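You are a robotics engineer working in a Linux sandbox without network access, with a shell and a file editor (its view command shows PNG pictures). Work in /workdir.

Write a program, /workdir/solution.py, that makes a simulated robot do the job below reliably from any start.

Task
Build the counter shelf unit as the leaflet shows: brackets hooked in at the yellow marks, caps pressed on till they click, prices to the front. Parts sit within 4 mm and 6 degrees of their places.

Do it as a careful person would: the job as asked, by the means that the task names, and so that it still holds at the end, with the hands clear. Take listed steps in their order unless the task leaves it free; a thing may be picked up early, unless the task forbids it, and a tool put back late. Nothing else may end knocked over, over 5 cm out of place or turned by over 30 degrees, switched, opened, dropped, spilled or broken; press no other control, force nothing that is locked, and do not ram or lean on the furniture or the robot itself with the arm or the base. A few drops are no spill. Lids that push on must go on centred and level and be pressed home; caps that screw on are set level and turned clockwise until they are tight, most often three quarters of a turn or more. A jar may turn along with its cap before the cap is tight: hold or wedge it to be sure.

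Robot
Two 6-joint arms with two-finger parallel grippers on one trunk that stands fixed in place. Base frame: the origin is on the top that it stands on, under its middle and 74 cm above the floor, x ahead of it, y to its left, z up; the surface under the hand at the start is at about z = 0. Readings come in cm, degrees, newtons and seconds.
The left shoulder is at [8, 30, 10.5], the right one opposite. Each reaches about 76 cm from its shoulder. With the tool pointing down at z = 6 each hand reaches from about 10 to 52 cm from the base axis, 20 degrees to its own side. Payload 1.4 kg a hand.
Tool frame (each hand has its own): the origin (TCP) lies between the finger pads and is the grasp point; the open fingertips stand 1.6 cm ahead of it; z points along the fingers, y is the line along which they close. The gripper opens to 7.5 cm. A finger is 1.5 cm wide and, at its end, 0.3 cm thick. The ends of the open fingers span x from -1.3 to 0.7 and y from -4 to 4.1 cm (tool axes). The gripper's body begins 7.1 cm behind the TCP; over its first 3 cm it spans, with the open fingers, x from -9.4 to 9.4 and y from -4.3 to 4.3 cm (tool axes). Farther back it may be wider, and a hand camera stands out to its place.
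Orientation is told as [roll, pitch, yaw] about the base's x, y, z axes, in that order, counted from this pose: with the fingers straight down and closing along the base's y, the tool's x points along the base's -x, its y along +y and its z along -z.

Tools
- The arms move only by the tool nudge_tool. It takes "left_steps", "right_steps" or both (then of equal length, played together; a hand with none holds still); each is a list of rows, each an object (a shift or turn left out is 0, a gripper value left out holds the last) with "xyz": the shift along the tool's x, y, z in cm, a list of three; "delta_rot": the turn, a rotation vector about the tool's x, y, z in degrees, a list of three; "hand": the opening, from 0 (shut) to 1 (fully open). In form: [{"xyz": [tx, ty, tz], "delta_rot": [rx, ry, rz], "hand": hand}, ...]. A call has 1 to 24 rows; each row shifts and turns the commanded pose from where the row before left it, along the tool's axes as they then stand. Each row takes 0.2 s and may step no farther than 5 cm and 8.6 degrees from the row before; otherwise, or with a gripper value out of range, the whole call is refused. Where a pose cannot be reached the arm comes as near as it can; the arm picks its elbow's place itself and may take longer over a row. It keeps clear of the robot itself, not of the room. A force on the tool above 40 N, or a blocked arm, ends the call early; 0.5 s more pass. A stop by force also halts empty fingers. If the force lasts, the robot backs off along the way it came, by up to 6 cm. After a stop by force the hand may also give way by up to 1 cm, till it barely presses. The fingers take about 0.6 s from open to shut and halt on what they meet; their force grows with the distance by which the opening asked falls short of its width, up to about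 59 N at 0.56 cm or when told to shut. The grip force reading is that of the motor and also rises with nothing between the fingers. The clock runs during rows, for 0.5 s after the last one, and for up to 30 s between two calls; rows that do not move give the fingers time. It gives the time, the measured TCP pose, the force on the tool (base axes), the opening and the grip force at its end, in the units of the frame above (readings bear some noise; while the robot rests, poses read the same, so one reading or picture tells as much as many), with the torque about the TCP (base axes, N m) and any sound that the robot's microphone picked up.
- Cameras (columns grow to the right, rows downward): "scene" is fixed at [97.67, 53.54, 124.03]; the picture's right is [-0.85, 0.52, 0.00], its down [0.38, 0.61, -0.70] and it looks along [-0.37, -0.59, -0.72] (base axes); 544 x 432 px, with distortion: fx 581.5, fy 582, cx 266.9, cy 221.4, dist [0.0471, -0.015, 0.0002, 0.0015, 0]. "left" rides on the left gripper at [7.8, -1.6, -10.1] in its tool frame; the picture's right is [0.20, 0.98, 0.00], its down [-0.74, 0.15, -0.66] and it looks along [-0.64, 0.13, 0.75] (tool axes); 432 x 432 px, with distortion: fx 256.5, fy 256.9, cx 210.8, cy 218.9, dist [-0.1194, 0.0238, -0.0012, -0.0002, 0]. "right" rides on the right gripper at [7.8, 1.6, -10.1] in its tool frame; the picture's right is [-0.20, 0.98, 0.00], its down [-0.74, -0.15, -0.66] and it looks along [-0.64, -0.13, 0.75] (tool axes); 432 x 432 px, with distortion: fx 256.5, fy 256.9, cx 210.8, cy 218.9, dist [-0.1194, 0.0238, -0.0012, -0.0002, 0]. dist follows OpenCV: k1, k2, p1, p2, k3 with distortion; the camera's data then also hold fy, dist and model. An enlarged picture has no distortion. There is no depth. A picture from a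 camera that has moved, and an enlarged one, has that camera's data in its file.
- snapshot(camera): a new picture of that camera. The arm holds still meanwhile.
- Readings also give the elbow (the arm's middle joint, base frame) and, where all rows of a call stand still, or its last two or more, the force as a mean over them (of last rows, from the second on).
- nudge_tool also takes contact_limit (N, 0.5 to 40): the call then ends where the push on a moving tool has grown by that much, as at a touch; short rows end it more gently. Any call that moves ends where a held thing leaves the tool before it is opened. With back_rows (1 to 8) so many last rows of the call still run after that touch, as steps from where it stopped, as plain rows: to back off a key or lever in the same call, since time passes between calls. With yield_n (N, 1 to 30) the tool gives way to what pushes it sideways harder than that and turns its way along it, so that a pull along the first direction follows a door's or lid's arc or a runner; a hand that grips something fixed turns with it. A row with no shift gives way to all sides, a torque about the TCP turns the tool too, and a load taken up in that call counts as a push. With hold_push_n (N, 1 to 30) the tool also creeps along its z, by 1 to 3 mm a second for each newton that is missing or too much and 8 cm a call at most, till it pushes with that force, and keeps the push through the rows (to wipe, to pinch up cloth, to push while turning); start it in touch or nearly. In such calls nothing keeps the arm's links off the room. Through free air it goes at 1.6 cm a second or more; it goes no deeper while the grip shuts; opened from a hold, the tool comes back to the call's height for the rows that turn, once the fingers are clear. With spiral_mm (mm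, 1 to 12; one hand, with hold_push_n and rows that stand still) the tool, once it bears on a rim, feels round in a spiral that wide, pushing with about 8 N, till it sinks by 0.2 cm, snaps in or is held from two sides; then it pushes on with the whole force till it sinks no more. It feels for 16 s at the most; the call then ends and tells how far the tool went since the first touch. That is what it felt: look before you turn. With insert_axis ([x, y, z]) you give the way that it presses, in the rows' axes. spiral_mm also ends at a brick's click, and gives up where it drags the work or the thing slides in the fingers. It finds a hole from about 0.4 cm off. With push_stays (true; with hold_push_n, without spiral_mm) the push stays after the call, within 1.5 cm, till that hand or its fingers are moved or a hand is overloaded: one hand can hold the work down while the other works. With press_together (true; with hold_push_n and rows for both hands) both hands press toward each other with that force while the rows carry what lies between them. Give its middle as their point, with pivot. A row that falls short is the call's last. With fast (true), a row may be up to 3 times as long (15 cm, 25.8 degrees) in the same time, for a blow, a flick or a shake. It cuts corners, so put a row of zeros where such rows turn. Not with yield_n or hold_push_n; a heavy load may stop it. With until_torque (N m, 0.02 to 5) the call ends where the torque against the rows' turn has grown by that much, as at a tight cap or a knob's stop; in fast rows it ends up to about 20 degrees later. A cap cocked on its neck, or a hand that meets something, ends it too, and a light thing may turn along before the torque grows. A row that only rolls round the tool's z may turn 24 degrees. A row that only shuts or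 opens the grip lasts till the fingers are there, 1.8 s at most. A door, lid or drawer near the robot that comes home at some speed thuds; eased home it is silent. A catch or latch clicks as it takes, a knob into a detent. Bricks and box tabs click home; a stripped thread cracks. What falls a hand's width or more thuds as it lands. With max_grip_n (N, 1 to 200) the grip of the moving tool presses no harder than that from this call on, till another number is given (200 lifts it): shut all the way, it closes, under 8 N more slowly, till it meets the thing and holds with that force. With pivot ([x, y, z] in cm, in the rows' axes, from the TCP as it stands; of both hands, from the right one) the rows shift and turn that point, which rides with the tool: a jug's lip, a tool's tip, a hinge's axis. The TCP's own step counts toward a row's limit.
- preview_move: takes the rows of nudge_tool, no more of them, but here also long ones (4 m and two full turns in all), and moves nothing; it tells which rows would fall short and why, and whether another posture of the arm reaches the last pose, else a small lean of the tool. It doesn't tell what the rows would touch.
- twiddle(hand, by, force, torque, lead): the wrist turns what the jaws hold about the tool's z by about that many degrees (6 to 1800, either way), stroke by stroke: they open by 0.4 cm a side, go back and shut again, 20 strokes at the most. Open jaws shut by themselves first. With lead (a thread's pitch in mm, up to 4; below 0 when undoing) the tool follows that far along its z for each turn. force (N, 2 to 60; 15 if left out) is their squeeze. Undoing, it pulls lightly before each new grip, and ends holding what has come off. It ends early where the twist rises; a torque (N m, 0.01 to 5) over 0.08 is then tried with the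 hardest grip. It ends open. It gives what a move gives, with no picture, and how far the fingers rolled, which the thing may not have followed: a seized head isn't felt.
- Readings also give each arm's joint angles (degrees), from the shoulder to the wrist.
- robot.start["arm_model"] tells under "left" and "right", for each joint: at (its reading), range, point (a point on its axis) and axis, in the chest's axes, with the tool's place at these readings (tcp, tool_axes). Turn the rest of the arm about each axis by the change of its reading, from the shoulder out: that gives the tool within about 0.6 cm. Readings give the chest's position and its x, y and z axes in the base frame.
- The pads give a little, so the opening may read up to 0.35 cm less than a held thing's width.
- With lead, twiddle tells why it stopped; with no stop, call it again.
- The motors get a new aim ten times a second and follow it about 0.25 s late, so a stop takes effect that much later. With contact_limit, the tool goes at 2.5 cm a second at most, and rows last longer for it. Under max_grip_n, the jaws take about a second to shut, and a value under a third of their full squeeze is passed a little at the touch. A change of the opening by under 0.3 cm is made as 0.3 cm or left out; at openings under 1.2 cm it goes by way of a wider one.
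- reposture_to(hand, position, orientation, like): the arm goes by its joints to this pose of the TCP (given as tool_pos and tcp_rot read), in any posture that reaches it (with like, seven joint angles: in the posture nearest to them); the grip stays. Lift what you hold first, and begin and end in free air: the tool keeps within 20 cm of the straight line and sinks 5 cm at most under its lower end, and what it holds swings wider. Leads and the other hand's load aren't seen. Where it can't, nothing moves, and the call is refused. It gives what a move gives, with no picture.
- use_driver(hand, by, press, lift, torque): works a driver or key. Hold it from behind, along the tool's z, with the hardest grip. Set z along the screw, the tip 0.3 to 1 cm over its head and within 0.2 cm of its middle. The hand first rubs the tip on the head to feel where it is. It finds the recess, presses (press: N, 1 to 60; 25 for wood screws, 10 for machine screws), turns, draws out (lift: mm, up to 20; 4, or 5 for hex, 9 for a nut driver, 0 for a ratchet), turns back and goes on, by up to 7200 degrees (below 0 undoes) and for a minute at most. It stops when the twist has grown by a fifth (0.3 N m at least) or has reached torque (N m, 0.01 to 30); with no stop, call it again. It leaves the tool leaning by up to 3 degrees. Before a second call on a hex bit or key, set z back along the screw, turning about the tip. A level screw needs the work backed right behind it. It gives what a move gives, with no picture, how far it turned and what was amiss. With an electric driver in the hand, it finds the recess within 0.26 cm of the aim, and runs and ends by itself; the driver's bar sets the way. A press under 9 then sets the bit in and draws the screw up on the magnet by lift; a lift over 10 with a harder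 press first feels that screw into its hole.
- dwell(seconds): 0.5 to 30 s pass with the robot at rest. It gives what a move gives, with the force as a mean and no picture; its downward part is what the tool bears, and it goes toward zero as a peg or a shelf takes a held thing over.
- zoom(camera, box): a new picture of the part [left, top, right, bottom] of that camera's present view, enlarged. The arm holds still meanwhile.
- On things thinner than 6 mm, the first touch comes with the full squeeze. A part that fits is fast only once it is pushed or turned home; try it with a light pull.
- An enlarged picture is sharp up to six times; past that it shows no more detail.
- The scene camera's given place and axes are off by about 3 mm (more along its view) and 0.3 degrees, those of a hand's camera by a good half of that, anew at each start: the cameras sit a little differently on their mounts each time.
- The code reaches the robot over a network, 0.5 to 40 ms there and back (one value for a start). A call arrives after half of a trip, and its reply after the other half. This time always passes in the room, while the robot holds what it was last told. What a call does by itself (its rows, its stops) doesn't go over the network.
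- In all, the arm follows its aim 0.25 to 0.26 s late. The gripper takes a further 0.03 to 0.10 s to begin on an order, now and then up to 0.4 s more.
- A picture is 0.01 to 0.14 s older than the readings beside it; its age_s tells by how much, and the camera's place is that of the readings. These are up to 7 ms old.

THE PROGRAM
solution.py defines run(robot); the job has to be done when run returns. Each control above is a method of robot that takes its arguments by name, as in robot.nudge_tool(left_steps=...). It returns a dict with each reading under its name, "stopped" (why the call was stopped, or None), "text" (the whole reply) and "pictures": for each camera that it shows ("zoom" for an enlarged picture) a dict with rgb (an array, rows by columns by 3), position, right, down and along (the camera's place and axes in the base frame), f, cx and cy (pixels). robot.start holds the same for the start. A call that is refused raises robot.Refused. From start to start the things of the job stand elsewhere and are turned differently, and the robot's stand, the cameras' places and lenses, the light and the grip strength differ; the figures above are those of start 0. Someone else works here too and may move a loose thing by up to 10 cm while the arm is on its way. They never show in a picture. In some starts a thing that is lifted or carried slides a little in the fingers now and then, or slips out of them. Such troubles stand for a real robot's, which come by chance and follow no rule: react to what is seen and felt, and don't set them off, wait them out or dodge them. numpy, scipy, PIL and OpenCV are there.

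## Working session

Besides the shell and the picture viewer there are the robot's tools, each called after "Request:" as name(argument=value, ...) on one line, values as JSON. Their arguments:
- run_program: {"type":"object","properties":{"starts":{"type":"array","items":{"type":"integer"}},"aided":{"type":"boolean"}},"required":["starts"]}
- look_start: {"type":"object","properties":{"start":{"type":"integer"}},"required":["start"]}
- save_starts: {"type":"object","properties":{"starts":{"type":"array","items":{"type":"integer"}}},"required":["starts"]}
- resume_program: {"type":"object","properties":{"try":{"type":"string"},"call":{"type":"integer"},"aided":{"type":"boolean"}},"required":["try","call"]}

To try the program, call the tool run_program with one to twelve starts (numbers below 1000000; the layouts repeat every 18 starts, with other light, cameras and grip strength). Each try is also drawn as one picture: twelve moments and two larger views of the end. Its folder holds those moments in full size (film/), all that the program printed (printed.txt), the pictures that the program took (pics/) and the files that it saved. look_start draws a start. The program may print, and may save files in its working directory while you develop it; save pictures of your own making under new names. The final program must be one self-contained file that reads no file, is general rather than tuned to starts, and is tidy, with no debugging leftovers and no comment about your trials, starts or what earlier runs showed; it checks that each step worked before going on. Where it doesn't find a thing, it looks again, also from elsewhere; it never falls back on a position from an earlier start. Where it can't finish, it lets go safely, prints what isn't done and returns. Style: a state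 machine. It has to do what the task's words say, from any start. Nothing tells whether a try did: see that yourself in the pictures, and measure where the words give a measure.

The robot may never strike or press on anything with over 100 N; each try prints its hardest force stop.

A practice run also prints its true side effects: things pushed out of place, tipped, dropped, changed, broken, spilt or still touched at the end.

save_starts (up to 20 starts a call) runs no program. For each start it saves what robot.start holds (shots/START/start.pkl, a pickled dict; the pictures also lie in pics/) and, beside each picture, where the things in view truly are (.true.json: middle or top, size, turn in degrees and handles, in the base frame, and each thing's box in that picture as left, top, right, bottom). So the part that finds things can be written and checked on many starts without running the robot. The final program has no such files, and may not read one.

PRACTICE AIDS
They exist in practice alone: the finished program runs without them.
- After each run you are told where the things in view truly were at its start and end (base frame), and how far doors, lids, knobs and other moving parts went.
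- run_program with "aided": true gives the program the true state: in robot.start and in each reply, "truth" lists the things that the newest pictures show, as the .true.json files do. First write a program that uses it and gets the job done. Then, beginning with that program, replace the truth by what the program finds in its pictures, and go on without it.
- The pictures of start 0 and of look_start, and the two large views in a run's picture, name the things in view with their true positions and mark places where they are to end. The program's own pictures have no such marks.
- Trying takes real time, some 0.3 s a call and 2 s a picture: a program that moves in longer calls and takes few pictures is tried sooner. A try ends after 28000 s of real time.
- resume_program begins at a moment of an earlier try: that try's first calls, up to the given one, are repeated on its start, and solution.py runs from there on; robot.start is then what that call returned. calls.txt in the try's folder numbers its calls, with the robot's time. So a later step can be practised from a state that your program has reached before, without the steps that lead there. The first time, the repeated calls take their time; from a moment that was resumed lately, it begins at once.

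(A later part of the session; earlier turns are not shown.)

```bash
cd /workdir; ./tr 057 16 140
```

```text
## 057_start128
89 upright 1:   ! 101 None left hand out of reach, approached as far as the arm can: row 3 (row 3: the arm would meet the other arm; short b
89 upright 1: move_base: the left arm stopped: out of reach
108 upright 1:   ! 123 stopped in row 6 (left hand): the arm was blocked; the commanded pose is now the measured one 
108 upright 1: move_base: the left arm stopped: stopped in row 6 (left hand): the arm was blocked; the commanded pose is now the measured on
124 upright 1:   search 132 scene base 96 98 (26.7 -26.6 2.2)
132 upright 1:   ! 153 None "left hand out of reach, approached as far as the arm can: row 3 (row 3: the arm would meet the robots body; sho
132 upright 1: move_base: the left arm stopped: out of reach
154 upright 1:   search 161 scene base 99 99 (22.5 -5.5 0.0)
343 panel 1: pick: the right hand did not get the panel 1
471 panel 2:   ! 473 None heard: thud
1083 rail 2: pick: the left hand did not get the rail 2
1102 rail 2: pick: the left hand did not get the rail 2
1120 rail 2: pick: the left hand did not get the rail 2
1135 rail 2: pick: the left hand did not get the rail 2
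1153 rail 2: pick: the left hand did not get the rail 2
1169 rail 2: Truth 1175 bracket 3 in upright 1 off by -0.8  0.1 -0.1 at 18.5, -11.4, 20.5 tilt 1
## 057_start129
119 upright 1:   ! 146 None "left hand out of reach, approached as far as the arm can: row 2 (row 2: the arm would meet the robots body; sho
119 upright 1: move_base: the left arm stopped: out of reach
147 upright 1:   search 154 scene base 98 98 (22.6 -3.0 -2.1)
169 upright 1:   ! 204 None "right hand out of reach, approached as far as the arm can: row 1 (row 1: the arm would meet the robots body; sh
169 upright 1: back_up: the right arm stopped: out of reach
205 upright 1:   search 217 scene base 100 99 (15.7 -0.4 -3.8)
441 panel 2: offer: the panel 2 has shifted in the hand
486 panel 2: offer: the panel 2 has shifted in the hand
534 panel 2: offer: the panel 2 has shifted in the hand
580 panel 2: END panel 2, panel 3, cap 1, cap 2, bracket 1, bracket 2, shelf 1, rail 1, bracket 3, bracket 4, shelf 2, rail 2 
## 057_start131
137 upright 1:   ! 163 None "left hand out of reach, approached as far as the arm can: row 2 (row 2: the arm would meet the robots body; sho
137 upright 1: move_base: the left arm stopped: out of reach
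1134 rail 2: pick: the right hand did not get the rail 2
1156 rail 2: pick: the right hand did not get the rail 2
1267  t1831: END  
## 057_start133
95 upright 1:   ! 114 stopped in row 6 (left hand): the arm was blocked; the commanded pose is now the measured one 
95 upright 1: move_base: the left arm stopped: stopped in row 6 (left hand): the arm was blocked; the commanded pose is now the measured one
115 upright 1:   search 123 scene base 95 98 (24.3 -27.0 0.4)
123 upright 1:   ! 147 None "left hand out of reach, approached as far as the arm can: row 3 (row 3: the arm would meet the robots body; sho
123 upright 1: move_base: the left arm stopped: out of reach
148 upright 1:   search 155 scene base 94 98 (22.2 -1.8 -0.8)
743 bracket 2: Truth 756 bracket 2 in right off by  0.5  0.2 -0.4 at 40.5, 18.8, 13.2 tilt 41
1143 rail 2: pick: the left hand did not get the rail 2
1158 rail 2:   search 1165 scene rack 98 98 (46.7 -4.0 4.2)
1165 rail 2: pick: the left hand did not get the rail 2
1185 rail 2: pick: the left hand did not get the rail 2
1198 rail 2:   search 1205 scene rack 99 98 (46.8 -4.3 4.0)
1205 rail 2: pick: the left hand did not get the rail 2
1224 rail 2: pick: the left hand did not get the rail 2
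1241 rail 2: pick: the left hand did not get the rail 2
1256 rail 2:   search 1264 scene rack 98 97 48 (47.1 -4.7 3.7)
## 057_start134
358 panel 1: enter: the panel 1 does not go in
1190  t1727: END  the rack is not back in its place
## 057_start135
26 upright 1: Truth 67 cap 1 in None off by -0.2 -0.5 -0.7 at 43.9, -10.5, 1.3 tilt 0
463 cap 1: Truth 471 cap 2 in None off by -0.2 -0.4 -0.6 at 43.9, -10.5, 1.3 tilt 0
556 bracket 1:   search 560 scene board 94 97 54 (36.6 -50.5 90.1)
1006 rail 2: pick: the left hand did not get the rail 2
1020 rail 2:   search 1028 scene rack 89 98 42 (47.1 5.0 2.4)
1028 rail 2: pick: the left hand did not get the rail 2
1045 rail 2: pick: the left hand did not get the rail 2
1055 rail 2:   search 1063 scene rack 90 97 46 (47.3 4.8 2.3)
1139  t1686: END  
## 057_start138
30 upright 1: Truth 71 cap 2 in None off by  0.2 -0.8  0.6 at 42.9, -30.0, 1.3 tilt 0
98 upright 1:   ! 106 None left hand out of reach, approached as far as the arm can: row 1 (row 1: the arm would meet the other arm; short b
98 upright 1: move_base: the left arm stopped: out of reach
107 upright 1:   ! 109 None left hand out of reach, approached as far as the arm can: row 1 (row 1: the arm would meet the other arm; short 
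107 upright 1: recover: the left arm stopped: out of reach
115 upright 1:   ! 122 None left hand out of reach, approached as far as the arm can: row 1 (row 1: the arm would meet the other arm; short 
115 upright 1: move_base: the left arm stopped: out of reach
380 upright 2: Truth 383 shelf 2 in board off by  2.  -5.1 -0.1 at 31.5, -71.7, 2.3 tilt 0
380 upright 2: Truth 383 shelf 1 in board off by  0.4 -5.2 -0.1 at 31.5, -59.3, 2.3 tilt 0
380 upright 2: Truth 383 cap 1 in None off by  1.5  0.3 -0.1 at 38.9, -25.5, 1.3 tilt 0
383 panel 1:   search 388 scene board 96 99 76 85 (31.6 -65.5 89.9)
383 panel 1:   search 390 scene cap 1 96 98 (38.9 -25.3 127.0)
506 panel 3:   search 511 scene cap 2 96 98 50 59 (43.0 -30.0 168.0)
815 shelf 1: offer: the shelf 1 has shifted in the hand
827 shelf 1:   ! 844 stopped in row 2 (left hand): the held thing left the tool; the commanded pose is now the measured one 
827 shelf 1:   ! 845 None heard: thud, thud
## 057_start140
1023 rail 2: pick: the left hand did not get the rail 2
1045 rail 2: pick: the left hand did not get the rail 2
1143  t1664: END  
## 057_start141
349 panel 2: offer: the panel 2 has shifted in the hand
1141  t1699: END  
## 057_start142
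93 upright 1:   ! 117 None "left hand out of reach, approached as far as the arm can: row 3 (row 3: the arm would meet the robots body; shor
93 upright 1: move_base: the left arm stopped: out of reach
118 upright 1:   search 125 scene base 98 92 (22.2 -1.1 -0.6)
392 panel 2: offer: the panel 2 has shifted in the hand
486 panel 3:   search 491 scene board 96 94 77 77 (36.6 -60.6 90.0)
1101 rail 2:   ! 1118 stopped in row 6 (left hand): the held thing left the tool; the commanded pose is now the measured one 
1101 rail 2: pick: the left arm stopped: stopped in row 6 (left hand): the held thing left the tool; the commanded pose is now the measured 
1119 rail 2:   search 1128 scene rack 91 98 60 47 (47.0 -4.9 2.8)
1119 rail 2: Truth 1128 rail 2 in None off by  0.2 -0.1  3.1 at 46.8, -0.6, 1.7 tilt 0
1119 rail 2:   search 1136 scene rail 2 98 0 56 24 54 23 0 28 NONE
1119 rail 2:   search 1146 scene rail 2 99 0 71 29 55 29 28 0 (44.7 6.6 93.0)
1146 rail 2:   search 1155 scene rail 2 98 0 58 18 54 22 0 0 NONE
1146 rail 2: Truth 1155 rail 2 in None off by -2.1  7.2 -3.  at 46.8, -0.6, 1.7 tilt 0
1146 rail 2: pick: no hand can take the rail 2
1155 rail 2:   search 1166 scene rail 2 98 0 88 30 70 22 0 0 (44.6 5.3 93.3)
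1155 rail 2: Truth 1166 rail 2 in None off by -2.2  5.9 -3.  at 46.8, -0.6, 1.7 tilt 0
## 057_start143
90 upright 1:   ! 101 None "right hand out of reach, approached as far as the arm can: row 3 (row 3: the arm would meet the robots body; sho
90 upright 1: move_base: the right arm stopped: out of reach
102 upright 1:   search 109 scene base 97 99 (26.8 -35.9 2.8)
137 upright 1:   ! 155 None "left hand out of reach, approached as far as the arm can: row 4 (row 4: the arm would meet the robots body; sho
137 upright 1: move_base: the left arm stopped: out of reach
156 upright 1:   search 163 scene base 99 97 (22.1 -1.3 -1.6)
385 panel 2:   search 390 scene board 95 96 79 96 (36.7 -65.5 90.1)
1125  t1614: END  
## 057_start144
89 upright 1:   ! 121 None "left hand out of reach, approached as far as the arm can: row 1 (row 1: the arm would meet the robots body; shor
89 upright 1: move_base: the left arm stopped: out of reach
324 panel 1: offer: the panel 1 has shifted in the hand
349 panel 1: bring: the panel 1 is not where it was thought to be
370 panel 1: offer: the panel 1 has shifted in the hand
626 cap 2: Truth 635 cap 2 in None off by  0.1 -5.1 -0.  at 52.5, -26.4, 1.3 tilt 0
626 cap 2: pick: the cap 2 is not where it was thought to be
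635 cap 2:   search 640 scene cap 2 96 98 (52.5 -26.2 -36.7)
635 cap 2:   search 642 scene cap 2 95 98 (52.5 -26.2 168.0)
833 shelf 1:   ! 848 stopped in row 8 (right hand): the held thing left the tool; the commanded pose is now the measured one 
833 shelf 1: pick: the right arm stopped: stopped in row 8 (right hand): the held thing left the tool; the commanded pose is now the measure
849 shelf 1:   search 857 scene shelf 1 94 71 74 (40.6 -58.2 89.0)
849 shelf 1: Truth 857 shelf 1 in None off by -1.1  1.  -1.5 at 41.7, -59.2, 2.3 tilt 0
849 shelf 1:   search 861 scene shelf 1 93 78 79 40 (40.8 -58.3 88.7)
861 shelf 1: Truth 867 shelf 2 in None off by -0.9  0.9 -1.5 at 41.7, -59.2, 2.3 tilt 0
861 shelf 1: Truth 871 shelf 2 in None off by -0.5  1.4 -1.5 at 41.7, -59.2, 2.3 tilt 0
```

```bash
cd /workdir; ./lr 057_start129 425 602 | grep -v "^ gl" | head -60; ./lr 057_start138 775 850 | grep -v "^ gl"
```

```text
== 439 bring panel 2 t701 cpu151
 see 441 panel 2 95/98 moved -0.39 -0.49 0.02 0.13 -0.09 0.06
== 441 offer panel 2 t701 cpu151
 see 449 panel 2 94/97 moved 2.74 -0.18 0.07 0.07 0.36 -0.32
offer: the panel 2 has shifted in the hand
== 449 recover panel 2 t715 cpu152
== 449 bring panel 2 t715 cpu152
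 see 451 panel 2 95/96 moved -0.05 0.02 0.02 0.01 0.02 -0.02
== 451 hand_over panel 2 t715 cpu153
 reach left panel 2 0. -7.5 5.7 0. 270. -60. 8. -35. 153. -25. 20. -87.
 see 461 panel 2 99 moved 0.22 -0.44 0.31 0.13 -0.01 -0.05
 see 463 panel 2 98 moved -0.15 0.04 0.00 -0.00 -0.01 0.01
 grip 465 left 0.24 51.4
== 467 bring panel 2 t747 cpu154
 see 469 panel 2 75 75 75 75 moved 0.11 -0.06 -0.28 0.09 0.03 -0.03
== 469 hand_over panel 2 t747 cpu155
 reach right panel 2 0. 6. 5.7 0. 270. 40. 19. -7. 147. -47. 54. 98.
 see 477 panel 2 99/95 moved 0.00 0.21 0.06 -0.02 0.00 0.04
 see 480 panel 2 98/95 moved 0.13 0.01 -0.09 0.01 0.04 0.06
 grip 482 right 0.24 50.6
== 484 bring panel 2 t772 cpu156
 see 486 panel 2 99/96 moved 0.21 -0.08 0.33 0.08 0.08 -0.12
== 486 offer panel 2 t772 cpu156
 see 496 panel 2 96/96 moved 4.14 -0.10 -0.08 0.04 0.69 -0.64
offer: the panel 2 has shifted in the hand
== 496 recover panel 2 t792 cpu158
== 496 bring panel 2 t792 cpu158
 see 498 panel 2 98/96 moved 0.16 0.06 -0.00 -0.00 0.03 -0.01
== 498 hand_over panel 2 t792 cpu158
 reach left panel 2 0. -7.5 5.7 0. 270. -60. -39. -6. 144. -47. -20. -87.
 see 506 panel 2 99/98 moved 0.21 -0.52 0.31 0.13 0.02 0.00
 see 510 panel 2 98/98 moved 0.24 0.08 0.05 -0.01 0.01 -0.05
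 grip 512 left 0.24 51.0
== 514 bring panel 2 t822 cpu159
 see 516 panel 2 76/98 76/98 76/98 75/98 moved -0.35 -0.13 -0.15 0.03 0.09 0.05
== 516 hand_over panel 2 t822 cpu161
 reach right panel 2 0. 6. 5.7 0. 270. 40. 36. -0. 140. -52. 60. 96.
 see 524 panel 2 99/94 moved -0.04 0.08 0.01 0.05 0.03 -0.04
 see 528 panel 2 95/99 moved 0.07 -0.01 -0.03 0.01 0.01 0.01
 grip 530 right 0.24 50.4
== 532 bring panel 2 t849 cpu163
 see 534 panel 2 99/99 moved 0.02 0.01 0.20 0.03 -0.02 0.01
== 534 offer panel 2 t849 cpu164
 see 544 panel 2 94/96 moved 3.42 0.16 -0.18 -0.01 0.48 -0.57
offer: the panel 2 has shifted in the hand
== 544 recover panel 2 t870 cpu167
== 544 bring panel 2 t870 cpu167
 see 546 panel 2 97/94 moved 0.19 -0.01 -0.12 0.01 0.05 0.00
== 546 hand_over panel 2 t870 cpu168
 reach left panel 2 0. -7.5 5.7 0. 270. -60. -17. -2. 143. -55. 21. -98.
 see 555 panel 2 97/97 moved 4.37 -0.18 0.58 0.08 0.22 -0.66
 see 558 panel 2 98/97 moved 0.22 0.11 -0.01 -0.02 -0.05 -0.08
 grip 560 left 0.24 51.0
== 562 bring panel 2 t903 cpu170
 see 564 panel 2 79/97 80/97 79/97 79/97 moved -0.20 -0.08 -0.20 0.09 0.04 0.10
== 564 hand_over panel 2 t903 cpu172
 reach right panel 2 0. 6. 5.7 0. 270. 40. 42. -15. 127. -22. 45. 93.
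 see 572 panel 2 99/97 moved 0.02 0.06 -0.24 0.11 0.20 -0.00
 see 576 panel 2 98/93 moved 0.37 0.04 0.01 -0.00 0.04 0.01
 grip 578 right 0.24 50.9
== 780 enter bracket 2 t1168 cpu229
 adv 781 F0.0 part 1.07 -0.00 0.99 | -0.2 0.1 -0.1
 adv 782 F0.0 part 0.39 0.02 1.03 | 0.1 0.1 0.1
 adv 783 F0.0 part -0.04 -0.04 0.78 | -0.6 -0.8 -0.1
 see 786 bracket 2 96/96 moved -0.02 0.00 0.09 0.01 0.01 0.01
== 786 seat bracket 2 t1173 cpu230
 adv 787 F0.0 part 0.01 -0.01 0.25 | -0.5 -0.7 -0.2
 adv 788 F0.0 part 0.04 -0.04 0.08 | -0.4 -0.4 -0.0
 sea 789 F3.0 part 0.05 -0.03 0.04 | -0.3 -0.4 0.0
 sea 790 F6.0 part 0.06 0.02 -0.06 | 0.0 -0.3 -0.1
 sea 791 F0.0 part -0.00 -0.02 0.06 | -0.2 -0.1 -0.0
 see 794 bracket 2 95/96 moved -0.11 0.02 -0.03 0.05 0.01 0.02
== 794 release bracket 2 t1181 cpu230
== 796 inspect bracket 2 t1186 cpu230
 see 799 bracket 2 98/95 moved -0.25 1.79 0.32 0.21 -0.03 0.05
== 799 pick shelf 1 t1186 cpu231
 reach right shelf 1 4.98 8. 1.4 0. 90. 10. -66. 32. 82. 71. 8. 113.
 see 807 shelf 1 98/94 moved -0.17 -0.22 -0.16 0.06 0.07 0.05
 see 810 shelf 1 91/95 moved 0.08 0.23 0.46 -0.10 0.09 0.01
 grip 812 right 0.27 53.9
== 813 bring shelf 1 t1214 cpu236
 see 815 shelf 1 93/91 moved 0.50 0.00 -0.11 0.10 -0.02 -0.21
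== 815 offer shelf 1 t1214 cpu237
 see 825 shelf 1 93/91 moved 6.48 -1.04 -0.58 -0.02 0.35 -0.97
offer: the shelf 1 has shifted in the hand
== 825 recover shelf 1 t1239 cpu240
== 825 bring shelf 1 t1239 cpu240
 see 827 shelf 1 95/91 moved 0.03 0.09 0.13 0.01 0.03 -0.03
== 827 hand_over shelf 1 t1239 cpu241
 reach left shelf 1 4.98 -6. 1.4 0. 270. -50. -16. 15. 144. -73. 23. -98.
 see 838 shelf 1 96/97 moved -0.20 -0.21 0.58 0.26 -0.29 -0.04
 see 840 shelf 1 94/97 moved -0.47 -0.09 -0.05 -0.00 0.02 -0.02
 grip 842 left 0.21 53.8
 ! 844 stopped in row 2 (left hand): the held thing left the tool; the commanded pose is now the measured one 
 ! 845 None heard: thud, thud
hand_over: the right arm stopped: stopped in row 2 (left hand): the held thing left the tool; the commanded pose is now the measured one
== 845 recover shelf 1 t1280 cpu244
 search 856 scene shelf 1 99 48 NONE
Truth 856 shelf 1 in None off by -27.3 -16.7 93.7 at 76.2, 19.2, -72.3 tilt 0
 search 858 scene shelf 1 99 45 NONE
 search 862 scene shelf 1 99 47 NONE
 search 864 left shelf 1 100 68 NONE
 search 868 scene shelf 1 99 45 NONE
 search 875 left shelf 1 96 65 48 34 48 64 76 (60.3 -8.2 90.0)
```

```bash
cd /workdir && ls && wc -l src/*.py && cat src/80_hands.py
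```

```text
dev
lg
lr
mont.py
pics
runs
shots
sol
solution.py
src
src_v1
src_v2
src_v3
src_v4
start0
tmp
tr
v
    90 src/00_head.py
   108 src/10_arm.py
    85 src/20_shape.py
    81 src/25_parts.py
   139 src/30_world.py
   141 src/40_vision.py
    88 src/45_search.py
   137 src/50_plan.py
   192 src/60_motion.py
   100 src/70_grasp.py
    58 src/72_pass.py
    50 src/75_site.py
   165 src/78_eyes.py
   151 src/80_hands.py
   341 src/85_job.py
  1926 total


# ---------------------------------------------------------------- handling things

MATES = {'upright': box((-1.3, 1.3), (-1.4, 1.4), (0,)), 'panel': box((0,), (-10, 10), (0,)), 'cap': box((0,), (0,), (0,)),
         'bracket': box((-1,), (0,), (-0.5, -3.5)), 'shelf': box((-4, 4), (-11, 11), (0,)), 'rail': box((0,), (-11, 11), (-2.6,))}
EFFORTS = ((0, 0), (0.4, 0.2), (0.6, 0.35), (0.7, 0.5), (1.5, 0.3), (3, 0.3))  # newtons of push, and width of feeling round
GRIP_TORQUE = 10  # N cm that the pads bear before a part swings between them
DRAG = {'base': 13, 'rack': 4}
RELIEF = {'base': 11 * UP, 'rack': 0 * UP}  # the hand bears part of the heavy base's weight


class Hands(Eyes):
    """What the hands can do with a thing."""

    def move_to(self, hand, T):
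        self.travel(hand, self.world.arm(hand).posture(T))

    def set_fingers(self, hand, opening):
        """Open or shut the empty fingers, where they meet nothing."""
        world = self.world
        if abs(opening - world.opening[hand]) > 0.25:
            if min(Space(world, hand, width).gap(world.posture(hand)) for width in np.linspace(world.opening[hand], opening, 5)) < 1:
                self.rest(hand)
            self.grip(hand, opening)

    def reach(self, hand, name, grasp, opening=None):
        """Bring the fingers to a thing, looking at it on the way."""
        world = self.world
        self.set_fingers(hand, GRASPS[kind_of(name)].opening(grasp) if opening is None else opening)
        approach = inv(world.pose(name)) @ way_out(world, hand, world.pose(name) @ grasp)
        self.move_to(hand, world.pose(name) @ approach)
        for share in (0.45, None):
            self.look(name, [hand] + ['scene'] * bool(share), size=0.7)
            if share:
                self.settle(hand, world.pose(name) @ between(grasp, approach, share), within=0.12)
        aims = [world.pose(name) @ grasp @ at(y=side) for side in (0, -0.25, 0.25)]
        room = Space(world, hand, ignore=[name]).clearance(world.arm(hand).posture(np.array(aims)), 0.7)
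        self.glide(hand, aims[room.argmax()])

    def holds(self, hand, name, grasp):
        width = GRASPS[kind_of(name)].width(grasp)
        return max(width - 0.4, 0.1) < self.world.opening[hand] < width + 0.3

    def take_hold(self, hand, name, grasp):
        self.grip(hand, 0)
        if not self.holds(hand, name, grasp):
            raise Trouble(f'the {hand} hand did not get the {name}')

    def let_go(self, hand):
        """Stop pushing, open and draw back."""
        self.relax(hand)
        self.grip(hand, min(1.3 * self.world.opening[hand] + 1.3, 7.5))
        self.glide(hand, way_out(self.world, hand, self.world.pose(hand)))

    def slide(self, hand, name, way):
        """Slide a thing over the table through these poses, pushing as hard as its friction turns out to need."""
        world, shape, drag = self.world, shape_of(name), DRAG[name]
        hold, feet = inv(world.pose(name)) @ world.pose(hand), shape.bounds[::2]
        for goal in way:
            for _ in range(6):
                moves = carry(goal, feet) - carry(world.pose(name), feet)
                if norm(moves).max() < 1.0:
                    break
                push = np.mean([force_at(foot, drag * unit(move)) for foot, move in zip(carry(goal, feet), moves)], 0)
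                self.glide(hand, goal @ hold, push=push + force_at((goal @ hold @ PAD)[:3, 3], RELIEF[name]))
                T = flat(world.pose(hand) @ inv(hold))
                world.value[name] = at(*((world.pose(hand) - T @ hold) @ PAD)[:2, 3]) @ T
                lag = ((carry(goal, feet) - carry(world.pose(name), feet)) * unit(moves)).sum(1).mean()
                drag = np.clip(drag + 1.5 * lag, 1, DRAG[name] + 10)
            else:
                raise Trouble(f'the {name} does not slide')
        world.loosen(name, spread(0, 2, 0.5, 0))

    def slider(self, name, way, poses, opening=5):
        """The hand and grasp that take a thing farthest along a way, and how many of its poses they reach."""
        world, options = self.world, []
        moving = [name] + world.riders(name)
        forces = DRAG[name] * unit(np.diff([T[:3, 3] for T in way], axis=0)) + RELIEF[name]
        for hand in SIDE:
            arm, body = world.arm(hand), Space(world, hand, opening, self.kit() + ['leaflet'], alone=True, floor=-10)
            body.arm = RECKONED[hand]  # the robot refuses orders that would take it into itself
            room = Space(world, hand, opening, moving, alone=True).room((np.array(way)[:, None] @ poses)[:, :, None])
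            room[0] = Space(world, hand, 1.4 * opening, [name], alone=True).room(way[0] @ poses[:, None])
            orders, harder = (np.array([strained(arm, T @ poses, size * force) for T, force in zip(way, [forces[0], *forces])])
                              for size in (1, 1.5))
            strain = np.abs(orders - arm.posture(np.array(way)[:, None] @ poses)).max(-1)
            fine = np.minimum.accumulate((room > 0.4) & (strain < MOST_STRAIN) & [body.clearance(q) > 0.3 for q in orders])
            room = np.minimum(room, [body.gap(q) + 1 for q in harder]) + RNG.uniform(0, 0.5, len(poses))
            merit = fine.sum(0) + ((0.4 * room - 0.1 * strain) * fine).sum(0) / fine.sum(0).clip(1)
            options.append((merit.max(), hand, poses[merit.argmax()], fine.sum(0)[merit.argmax()]))
        _, hand, grasp, count = max(options)
        if count < 2:
            raise Trouble(f'no hand can slide the {name}')
        self.rest(OTHER[hand])
        return hand, grasp, count

    def tool_way(self, name):
        return way_of(self.world, name) @ inv(self.world.value[name])

    def misses(self, name, goal):
        """How far each of a part's mating points is from where it would be at the goal."""
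        mates = MATES[kind_of(name)]
        return carry(goal, mates) - carry(self.world.pose(name), mates)

    def feel(self, name, goal, direction, force, width):
        """Push the held part on while it circles round the goal, outward and back in, so that it finds a gap or comes unstuck."""
        hand, hold = self.world.parent[name], inv(self.world.value[name])
        mates = carry(goal, MATES[kind_of(name)])
        middle, k = mates.mean(0), np.arange(1, 21)
        sides = np.c_[np.cos(0.9 * k), np.sin(0.9 * k)] @ [goal[:3, 1], np.cross(direction, goal[:3, 1])] * np.sin(k * np.pi / 20)[:, None]
        twists = 2.5 * width * norm(sides) * np.sin(1.45 * k)
        poses = [at(*middle) @ screw(np.r_[twist * direction, width * side]) @ at(*-middle) @ goal @ hold for twist, side in zip(twists, sides)]
        pushes = [force_at(middle, force * (direction + 0.5 * side)) for side in sides]
        self.follow(hand, self.world.arm(hand).posture(np.array(poses)), pushes, 0.5)

    def advance(self, name, start, end):
        """Work the held part along a straight leg of its way, with more effort where it sticks."""
        world = self.world
        hand, hold = world.parent[name], inv(world.value[name])
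        length, direction, level = norm((end - start)[:3, 3]), unit((end - start)[:3, 3]), 0
        levers = np.cross(carry(inv(hold @ PAD), MATES[kind_of(name)]), direction @ (end @ hold)[:3, :3])[:, 1]

        def short():
            return (self.misses(name, end) @ direction).max()

        for _ in range(40):
            before = short()
            if before < 0.2 + 0.06 * level or level == len(EFFORTS):
                break
            stride = 0.15 if level else np.clip(length - before - 1, 0.45, 3)
            goal = at(*-direction * max(before - stride, 0)) @ end
            if level:
                force, width = EFFORTS[level]
                self.feel(name, goal, direction, min(force, GRIP_TORQUE / max(np.abs(levers).max(), 1)), width)
            else:
                self.glide(hand, goal @ hold, 0.08, shake=1.0)
            level = level + 1 if before - short() < max(0.7 * min(stride, before) - 0.15, 0.15 + 0.1 * bool(level)) else 0

    def set_down(self, hand, name, origin):
        """Put a held part back where it came from or, failing that, on a free part of the table."""
        world = self.world
        spots = [at(*RNG.uniform((15, -60), (40, 30)), -shape_of(name).low[2]) @ turn(2, RNG.uniform(0, 360)) for _ in range(2000)]
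        ways = np.array([[at(z=z) @ T @ inv(world.value[name]) for z in (LIFT[kind_of(name)], 0.1)] for T in [origin] + spots])
        room = np.r_[10 * Space(world, hand, ignore=[name]).room(ways[:1]), Space(world, hand, floor=-0.5).room(ways[1:])]
        if room.max() > 0.1:
            self.move_to(hand, ways[room.argmax(), 0])
            self.settle(hand, ways[room.argmax(), 0])
            self.advance(name, *ways[room.argmax()] @ world.value[name])
        world.put(name, world.pose(name), spread(1, 1, 0.1, 0.1))
        self.let_go(hand)
```

```bash
cd /workdir && cat src/85_job.py
```

```text
# ---------------------------------------------------------------- the job

SLACK = 1.0  # between the shut fingers and what they are about to shove
RACK_SHOVES = Grasps('rack', 0, pinches([(-13.5, 1.5, 1.7)], (-20, 0, 20), range(15, 61, 5))).poses
BASE_SHOVES = Grasps('base', 0, pinches([(8.8 + SLACK, 0, 1.7)], (90, 270), range(-30, 31, 10))).poses
PRESSES = {'upright': (4, 8), 'panel': (2,), 'cap': (10, 18, 23, 28, 33), 'bracket': (3, 6), 'shelf': (2,), 'rail': (4, 8)}  # newtons
GUIDED = ('upright', 'panel')  # once entered, these slide home by their own weight
CAMERAS = ('left', 'right', 'scene')
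MOST_VISITS = 9  # to one state for one part


class Job(Hands):
    """The state machine: each state does one step and gives the next state."""

    def __init__(self, robot):
        super().__init__(robot)
        self.todo, self.faults, self.visits = list(STEPS), [], collections.Counter()
        self.stage = 'survey'  # the state to go on from after trouble
        self.way_back = []  # tool poses that lead a part out of its seat
        self.spots = []  # where on its bearer a part that was let go may be
        self.sightings = {hand: [REST[hand]] for hand in SIDE}  # the postures from which the arms have been measured
        self.rack_home = self.origin = self.outlook = self.meeting = None
        for name, T in (('pole', at()), ('wall', at()), *(('mount ' + hand, flat(RECKONED[hand].foot)) for hand in SIDE)):
            self.world.put(name, T, np.zeros(6))

    def attempt(self, state):
        self.visits[state.__name__] += 1
        if self.visits[state.__name__] > MOST_VISITS:
            return self.give_up
        try:
            return state()
        except Trouble as trouble:
            print(f'{state.__name__}: {trouble}')
            return self.recover

    def survey(self):
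        """Raise the arms, pointing at the scene's camera so that they hide least, and find the kit."""
        world = self.world
        for hand in SIDE:
            raised = np.r_[np.clip(RECKONED[hand].posture(world.pose('scene camera'))[0], -60, 60), REST[hand][1:]]
            self.anchor(hand, world.joints[hand] + (0, -6, 0, 0, 0, 0))
            self.drive(hand, [np.r_[world.joints[hand][0], raised[1:]], raised])
        self.find_kit()
        for names in (self.kit(), ['rack'], ['base'], ['tray'], ['board']):
            self.align(self.zoom('scene', corners_of(world, names)))
        self.doubt_all(1)
        return self.calibrate

    def calibrate(self):
        """Learn each arm's errors by looking at the kit from different postures."""
        world, self.stage = self.world, 'calibrate'
        for hand, seen in self.sightings.items():
            self.rest(OTHER[hand])
            for name in ('rack', 'base', 'rack', 'tray' if hand == 'right' else 'rack') * 3:
                if len(seen) < 6:
                    options = postures_to_see(world, hand, corners_of(world, ['rack', name, name]).mean(0), (28, 50))
                    q = options[RNG.choice(cdist(options, seen).min(1).argsort()[len(options) // 2:])]
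                    self.travel(hand, q)
                    if self.align(self.snapshot(hand)):
                        seen.append(q)
                    else:
                        self.take_stock()
        self.rest(hand)
        self.take_stock()
        self.rack_home = world.pose('rack')
        return self.clear_way

    def clear_way(self):
        """Shove the rack forward, if the base cannot pass it."""
        world, self.stage = self.world, 'clear_way'
        shift, _ = way_to_site(world)
        if shift > 0:
            way = [world.pose('rack') @ at(x) for x in np.linspace(0, shift + 1.5, shift // 2 + 2)]
            hand, shove, _ = self.slider('rack', way, RACK_SHOVES, 0)
            self.reach(hand, 'rack', shove, 0)
            self.slide(hand, 'rack', way[1:])
            self.let_go(hand)
            self.rest(hand)
            self.look('rack', ['scene'])
            return self.clear_way
        return self.move_base

    def move_base(self):
        """Drag the base by its ridge to where both arms reach it."""
        world = self.world
        if norm(corners_of(world, ['base']) - carry(SITE, SHAPES['base'].bounds)).max() < 2:
            return self.back_up
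        way = [world.pose('base')] + way_to_site(world)[1]
        hand, grasp, count = self.slider('base', way, GRASPS['base'].poses)
        self.reach(hand, 'base', grasp)
        self.take_hold(hand, 'base', grasp)
        self.slide(hand, 'base', way[1:count])
        self.let_go(hand)
        self.look('base', [hand, 'scene'])
        return self.move_base

    def back_up(self):
        """Shove the base back with both hands, till the rack will have room near its old place."""
        world, self.stage = self.world, 'back_up'
        site = at(np.clip(carry(self.rack_home, SHAPES['rack'].bounds)[:, 0].min() - SHAPES['base'].high[0] + 2.5, 14.3, 19))
        if (corners_of(world, ['base']) - carry(site, SHAPES['base'].bounds))[:, 0].max() < 0.7 or self.visits['back_up'] > 3:
            return self.pick
        ways, drags = {}, dict.fromkeys(SIDE, 8.0)
        for hand in SIDE:
            poses = at(y=11.5 * SIDE[hand]) @ BASE_SHOVES
            room = Space(world, hand, 0, ['base'], alone=True).room(np.array([world.pose('base'), at(-4) @ site]) @ poses[:, None])
            shove = poses[np.argmax(room - SIDE[hand] * poses[:, 1, 2])]
            self.reach(hand, 'base', shove, 0)
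            ways[hand] = at((site @ shove - world.pose(hand))[0, 3] - SLACK - 0.25 * (1 + self.visits['back_up'])) @ world.pose(hand)
        for hand in list(SIDE) * 14:
            left_over = (world.pose(hand) - ways[hand])[0, 3]
            if left_over > 0.2:
                goal = at(max(left_over - 1.2, 0)) @ ways[hand]
                self.glide(hand, goal, push=force_at((goal @ PAD)[:3, 3], (-drags[hand], 0, 0)))
                drags[hand] = np.clip(drags[hand] + 2 * (world.pose(hand) - goal)[0, 3], 7, 16)
        world.put('base', at(y=world.pose('base')[1, 3]) @ site, spread(0, 2, 0.5, 0))
        for hand in SIDE:
            self.let_go(hand)
        self.look('base', [hand, 'scene'])
        return self.back_up

    def pick(self):
        """Take up whichever of the like parts is easiest to bring to the next place."""
        world, name = self.world, self.todo[0]
        self.take_stock()
        self.stage, self.outlook, options = 'pick', Outlook(world, name, 50 * min(self.visits['pick'], 4)), []
        for other, hand in itertools.product(self.todo, SIDE):
            if kind_of(other) == kind_of(name):
                costs = cramp(room_to_pick(world, hand, other)[0]) + self.outlook.costs[hand]
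                options.append((costs.min(), other, hand, costs.argmin()))
        cost, other, hand, k = min(options)
        if np.isinf(cost):
            raise Trouble(f'no hand can take the {name}')
        world.swap(name, other)
        grasp = self.outlook.grasps.poses[k]
        self.rest(OTHER[hand])
        grasp = room_to_pick(world, hand, name, grasp[None])[1][0] @ grasp
        self.reach(hand, name, grasp)
        self.take_hold(hand, name, grasp)
        self.origin = world.pose(name)
        world.put(name, inv(grasp), np.zeros(6), hand)
        lifted = at(z=LIFT[kind_of(name)]) @ world.pose(hand)
        self.glide(hand, lifted, 0.15, shake=1.0)
        self.settle(hand, lifted, within=0.5)
        if norm((world.pose(hand) - lifted)[:3, 3]) > 0.8:
            raise Trouble(f'the {name} does not come free')
        return self.bring

    def bring(self):
        """See how the part sits in the hand, and whether that hand can fit it."""
        world, name = self.world, self.todo[0]
        hand = world.parent[name]
        self.look(name, [hand, 'scene'])
        hold = inv(world.value[name])[None]
        grasps, costs = self.outlook.passes(hand, hold, 200)
        if cramp(room_to_fit(world, hand, name, hold)[0]) < costs.min():
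            return self.offer
        for k in np.argsort(costs[0])[:12]:
            meeting = meeting_pose(world, name, grasps[k]) if np.isfinite(costs[0, k]) else None
            if meeting is not None:
                self.meeting = meeting, grasps[k]
                return self.hand_over
        self.set_down(hand, name, self.origin)
        return self.pick

    def hand_over(self):
        world, name, (meeting, grasp) = self.world, self.todo[0], self.meeting
        giver, taker = world.parent[name], OTHER[world.parent[name]]
        self.rest(taker)
        self.move_to(giver, meeting @ inv(world.value[name]))
        self.reach(taker, name, grasp)
        self.take_hold(taker, name, grasp)
        world.put(name, inv(grasp), np.zeros(6), taker)
        self.let_go(giver)
        return self.bring

    def offer(self):
        """Hold the part just before its place, with the other hand's camera looking on, and correct by sight."""
        world, name = self.world, self.todo[0]
        hand, mates = world.parent[name], MATES[kind_of(name)]
        self.rest(OTHER[hand])
        twist = room_to_fit(world, hand, name, inv(world.value[name])[None])[1][0]
        world.put(name, world.value[name] @ inv(twist), np.zeros(6), hand)
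        start, entered, _ = self.tool_way(name)
        self.move_to(hand, way_out(world, hand, start, 2.5, unit((start - entered)[:3, 3])))
        self.watch(OTHER[hand], around(carry(way_of(world, name)[0], mates), 0.7), self.tool_way(name))
        world.loosen('base', spread(0, 0.3, 0.06, 0))
        for bearer in STEPS.keys() & STEPS[name][0]:
            world.loosen(bearer, spread(0.15, 0.4, 0.06, 0.02))
            world.observe(bearer, way_of(world, bearer)[-1][:3, 3], 0.25 if bearer.startswith('shelf') else 0.08)
        for k in range(6):
            self.look(name, CAMERAS, around(carry(way_of(world, name)[0], mates), 4 if k else 7), 0.3 if k else 1)
            if k and norm(self.misses(name, way_of(world, name)[0])).max() < 0.12 + 0.04 * k:
                break
            if room_to_fit(world, hand, name, inv(world.value[name])[None])[0] < -0.15:
                raise Trouble(f'the {name} has shifted in the hand')
            self.settle(hand, self.tool_way(name)[0], carry(world.value[name], mates))
        return self.enter

    def enter(self):
        """Work the part into the mouth of its seat, and see that it is in."""
        world, name = self.world, self.todo[0]
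        self.way_back, self.clicked = [self.tool_way(name)[0]], False
        self.advance(name, *way_of(world, name)[:2])
        self.look(name, CAMERAS, around(carry(world.pose(name), MATES[kind_of(name)]), 4), 0.5)
        if norm(self.misses(name, way_of(world, name)[1])).max() > 0.6 and not self.clicked:
            raise Trouble(f'the {name} does not go in')
        self.way_back.append(self.tool_way(name)[1])
        return self.seat

    def seat(self):
        """Take the part to its seat and press it home, a cap till it clicks."""
        world, name = self.world, self.todo[0]
        hand, T = world.parent[name], self.tool_way(name)[-1]
        if kind_of(name) in GUIDED:
            self.stage = 'release'
        if not name.startswith('cap'):
            self.advance(name, *way_of(world, name)[1:])
        if norm((world.pose(hand) - T)[:3, 3]) < 1.5:
            for force in PRESSES[kind_of(name)]:
                if not self.clicked:
                    self.glide(hand, T, 0.02, shake=1.0, push=force_at((T @ PAD)[:3, 3], -force * UP))
            self.glide(hand, T)
        if not self.clicked and self.stage != 'release':
            self.look(name, CAMERAS)
            if name.startswith('cap') or not sits_right(world, name, 1.5):
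                raise Trouble(f'the {name} is not home')
        return self.release

    def release(self):
        world, name = self.world, self.todo[0]
        hand, bearers = world.parent[name], STEPS[name][0]
        parent = bearers[0] if len(bearers) == 1 else 'base'
        self.stage, self.way_back = 'inspect', []
        self.spots = [inv(world.pose(parent)) @ T for T in (way_of(world, name)[-1], world.pose(name))]
        world.put(name, self.spots[1], np.zeros(6), parent)
        self.let_go(hand)
        return self.inspect

    def inspect(self):
        """See whether the part sits right, now that it is let go."""
        world, name = self.world, self.todo[0]
        for spot in self.spots:
            with contextlib.suppress(Trouble):
                world.put(name, spot, spread(1, 1, 0.1, 0.2), world.parent[name])
                self.look(name, CAMERAS)
                break
        else:
            raise Trouble(f'the {name} is not on its seat')
        if not sits_right(world, name):
            return self.retake
        self.todo.pop(0)
        self.visits.clear()
        self.stage = 'pick' if self.todo else 'return_rack'
        return getattr(self, self.stage)

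    def retake(self):
        """Take hold again of a part that is not quite home."""
        world, name = self.world, self.todo[0]
        grasps, way = GRASPS[kind_of(name)], [world.pose(name), way_of(world, name)[-1]]
        rooms = {hand: grasps.room(world, hand, name, way) for hand in SIDE}
        _, hand, k = min((cost, hand, k) for hand in SIDE for k, cost in enumerate(cramp(rooms[hand][0]) + grasps.flaw))
        grasp = rooms[hand][1][k] @ grasps.poses[k]
        self.rest(OTHER[hand])
        self.reach(hand, name, grasp)
        self.take_hold(hand, name, grasp)
        world.put(name, inv(world.pose(hand)) @ world.pose(name), np.zeros(6), hand)
        self.stage, self.way_back = 'pick', list(self.tool_way(name)[:2])
        return self.seat

    def return_rack(self):
        """Slide the rack back towards its old place, as far as the base lets it."""
        world = self.world
        self.take_stock()
        start = world.pose('rack')
        spots = np.array([self.rack_home @ at(x) for x in np.arange(0, 15, 0.2)])
        goal = spots[np.argmax([ground_gap(world.pose('base'), SHAPES['rack'], T) > 0 for T in spots])]
        if norm((start - self.rack_home)[:3, 3]) < 3 or norm((start - goal)[:3, 3]) < 0.7 or self.visits['return_rack'] > 3:
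            return self.finish
        way = [between(start, goal @ at(-0.8), share) for share in np.linspace(0, 1, int(norm((start - goal)[:3, 3]) / 2) + 2)]
        hand, grasp, count = self.slider('rack', way, GRASPS['rack'].poses)
        self.reach(hand, 'rack', grasp)
        self.take_hold(hand, 'rack', grasp)
        self.slide(hand, 'rack', way[1:count])
        self.let_go(hand)
        self.look('rack', [hand, 'scene'])
        return self.return_rack

    def finish(self):
        self.stage = 'finish'
        for hand in SIDE:
            self.rest(hand)
        if norm((self.world.pose('rack') - self.rack_home)[:3, 3]) > 5:
            self.faults.append('the rack is not back in its place')

    def recover(self):
        """After trouble: get the hands free, see what has changed, and go on from a safe state."""
        world, carrying = self.world, False
        if self.stage == 'release' or self.clicked and self.way_back:
            return self.release
        for hand in SIDE:
            self.relax(hand)
            for name in world.riders(hand):
                if not self.holds(hand, name, inv(world.value[name])):
                    world.put(name, world.pose(name), np.zeros(6))
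                    self.way_back = []
            if not world.riders(hand) and Space(world, hand, 0).gap(world.posture(hand)) < 2:
                self.let_go(hand)
            while world.riders(hand) and self.way_back:
                self.glide(hand, self.way_back.pop(), 0.1, shake=1.0)
            carrying = carrying or world.riders(hand)
        if carrying:
            return self.bring
        if self.stage != 'survey':
            for hand in SIDE:
                self.rest(hand)
            self.take_stock()
        if self.stage == 'pick' and self.lies_loose(self.todo[0]) and not self.find_again(self.todo[0], 4):
            return self.give_up
        return getattr(self, self.stage)

    def give_up(self):
        """Put down what is held and draw the hands clear."""
        for hand in SIDE:
            for name in self.world.riders(hand):
                with contextlib.suppress(Trouble):
                    self.set_down(hand, name, self.origin)
            with contextlib.suppress(Trouble):
                self.let_go(hand)
                self.rest(hand)


def run(robot):
    job = Job(robot)
    state = job.survey
    while state:
        state = job.attempt(state)
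    faults = job.faults + [f'the {name} is not fitted' for name in job.todo]
    print('Not done: ' + '; '.join(faults) if faults else 'The shelf unit is built.')
```

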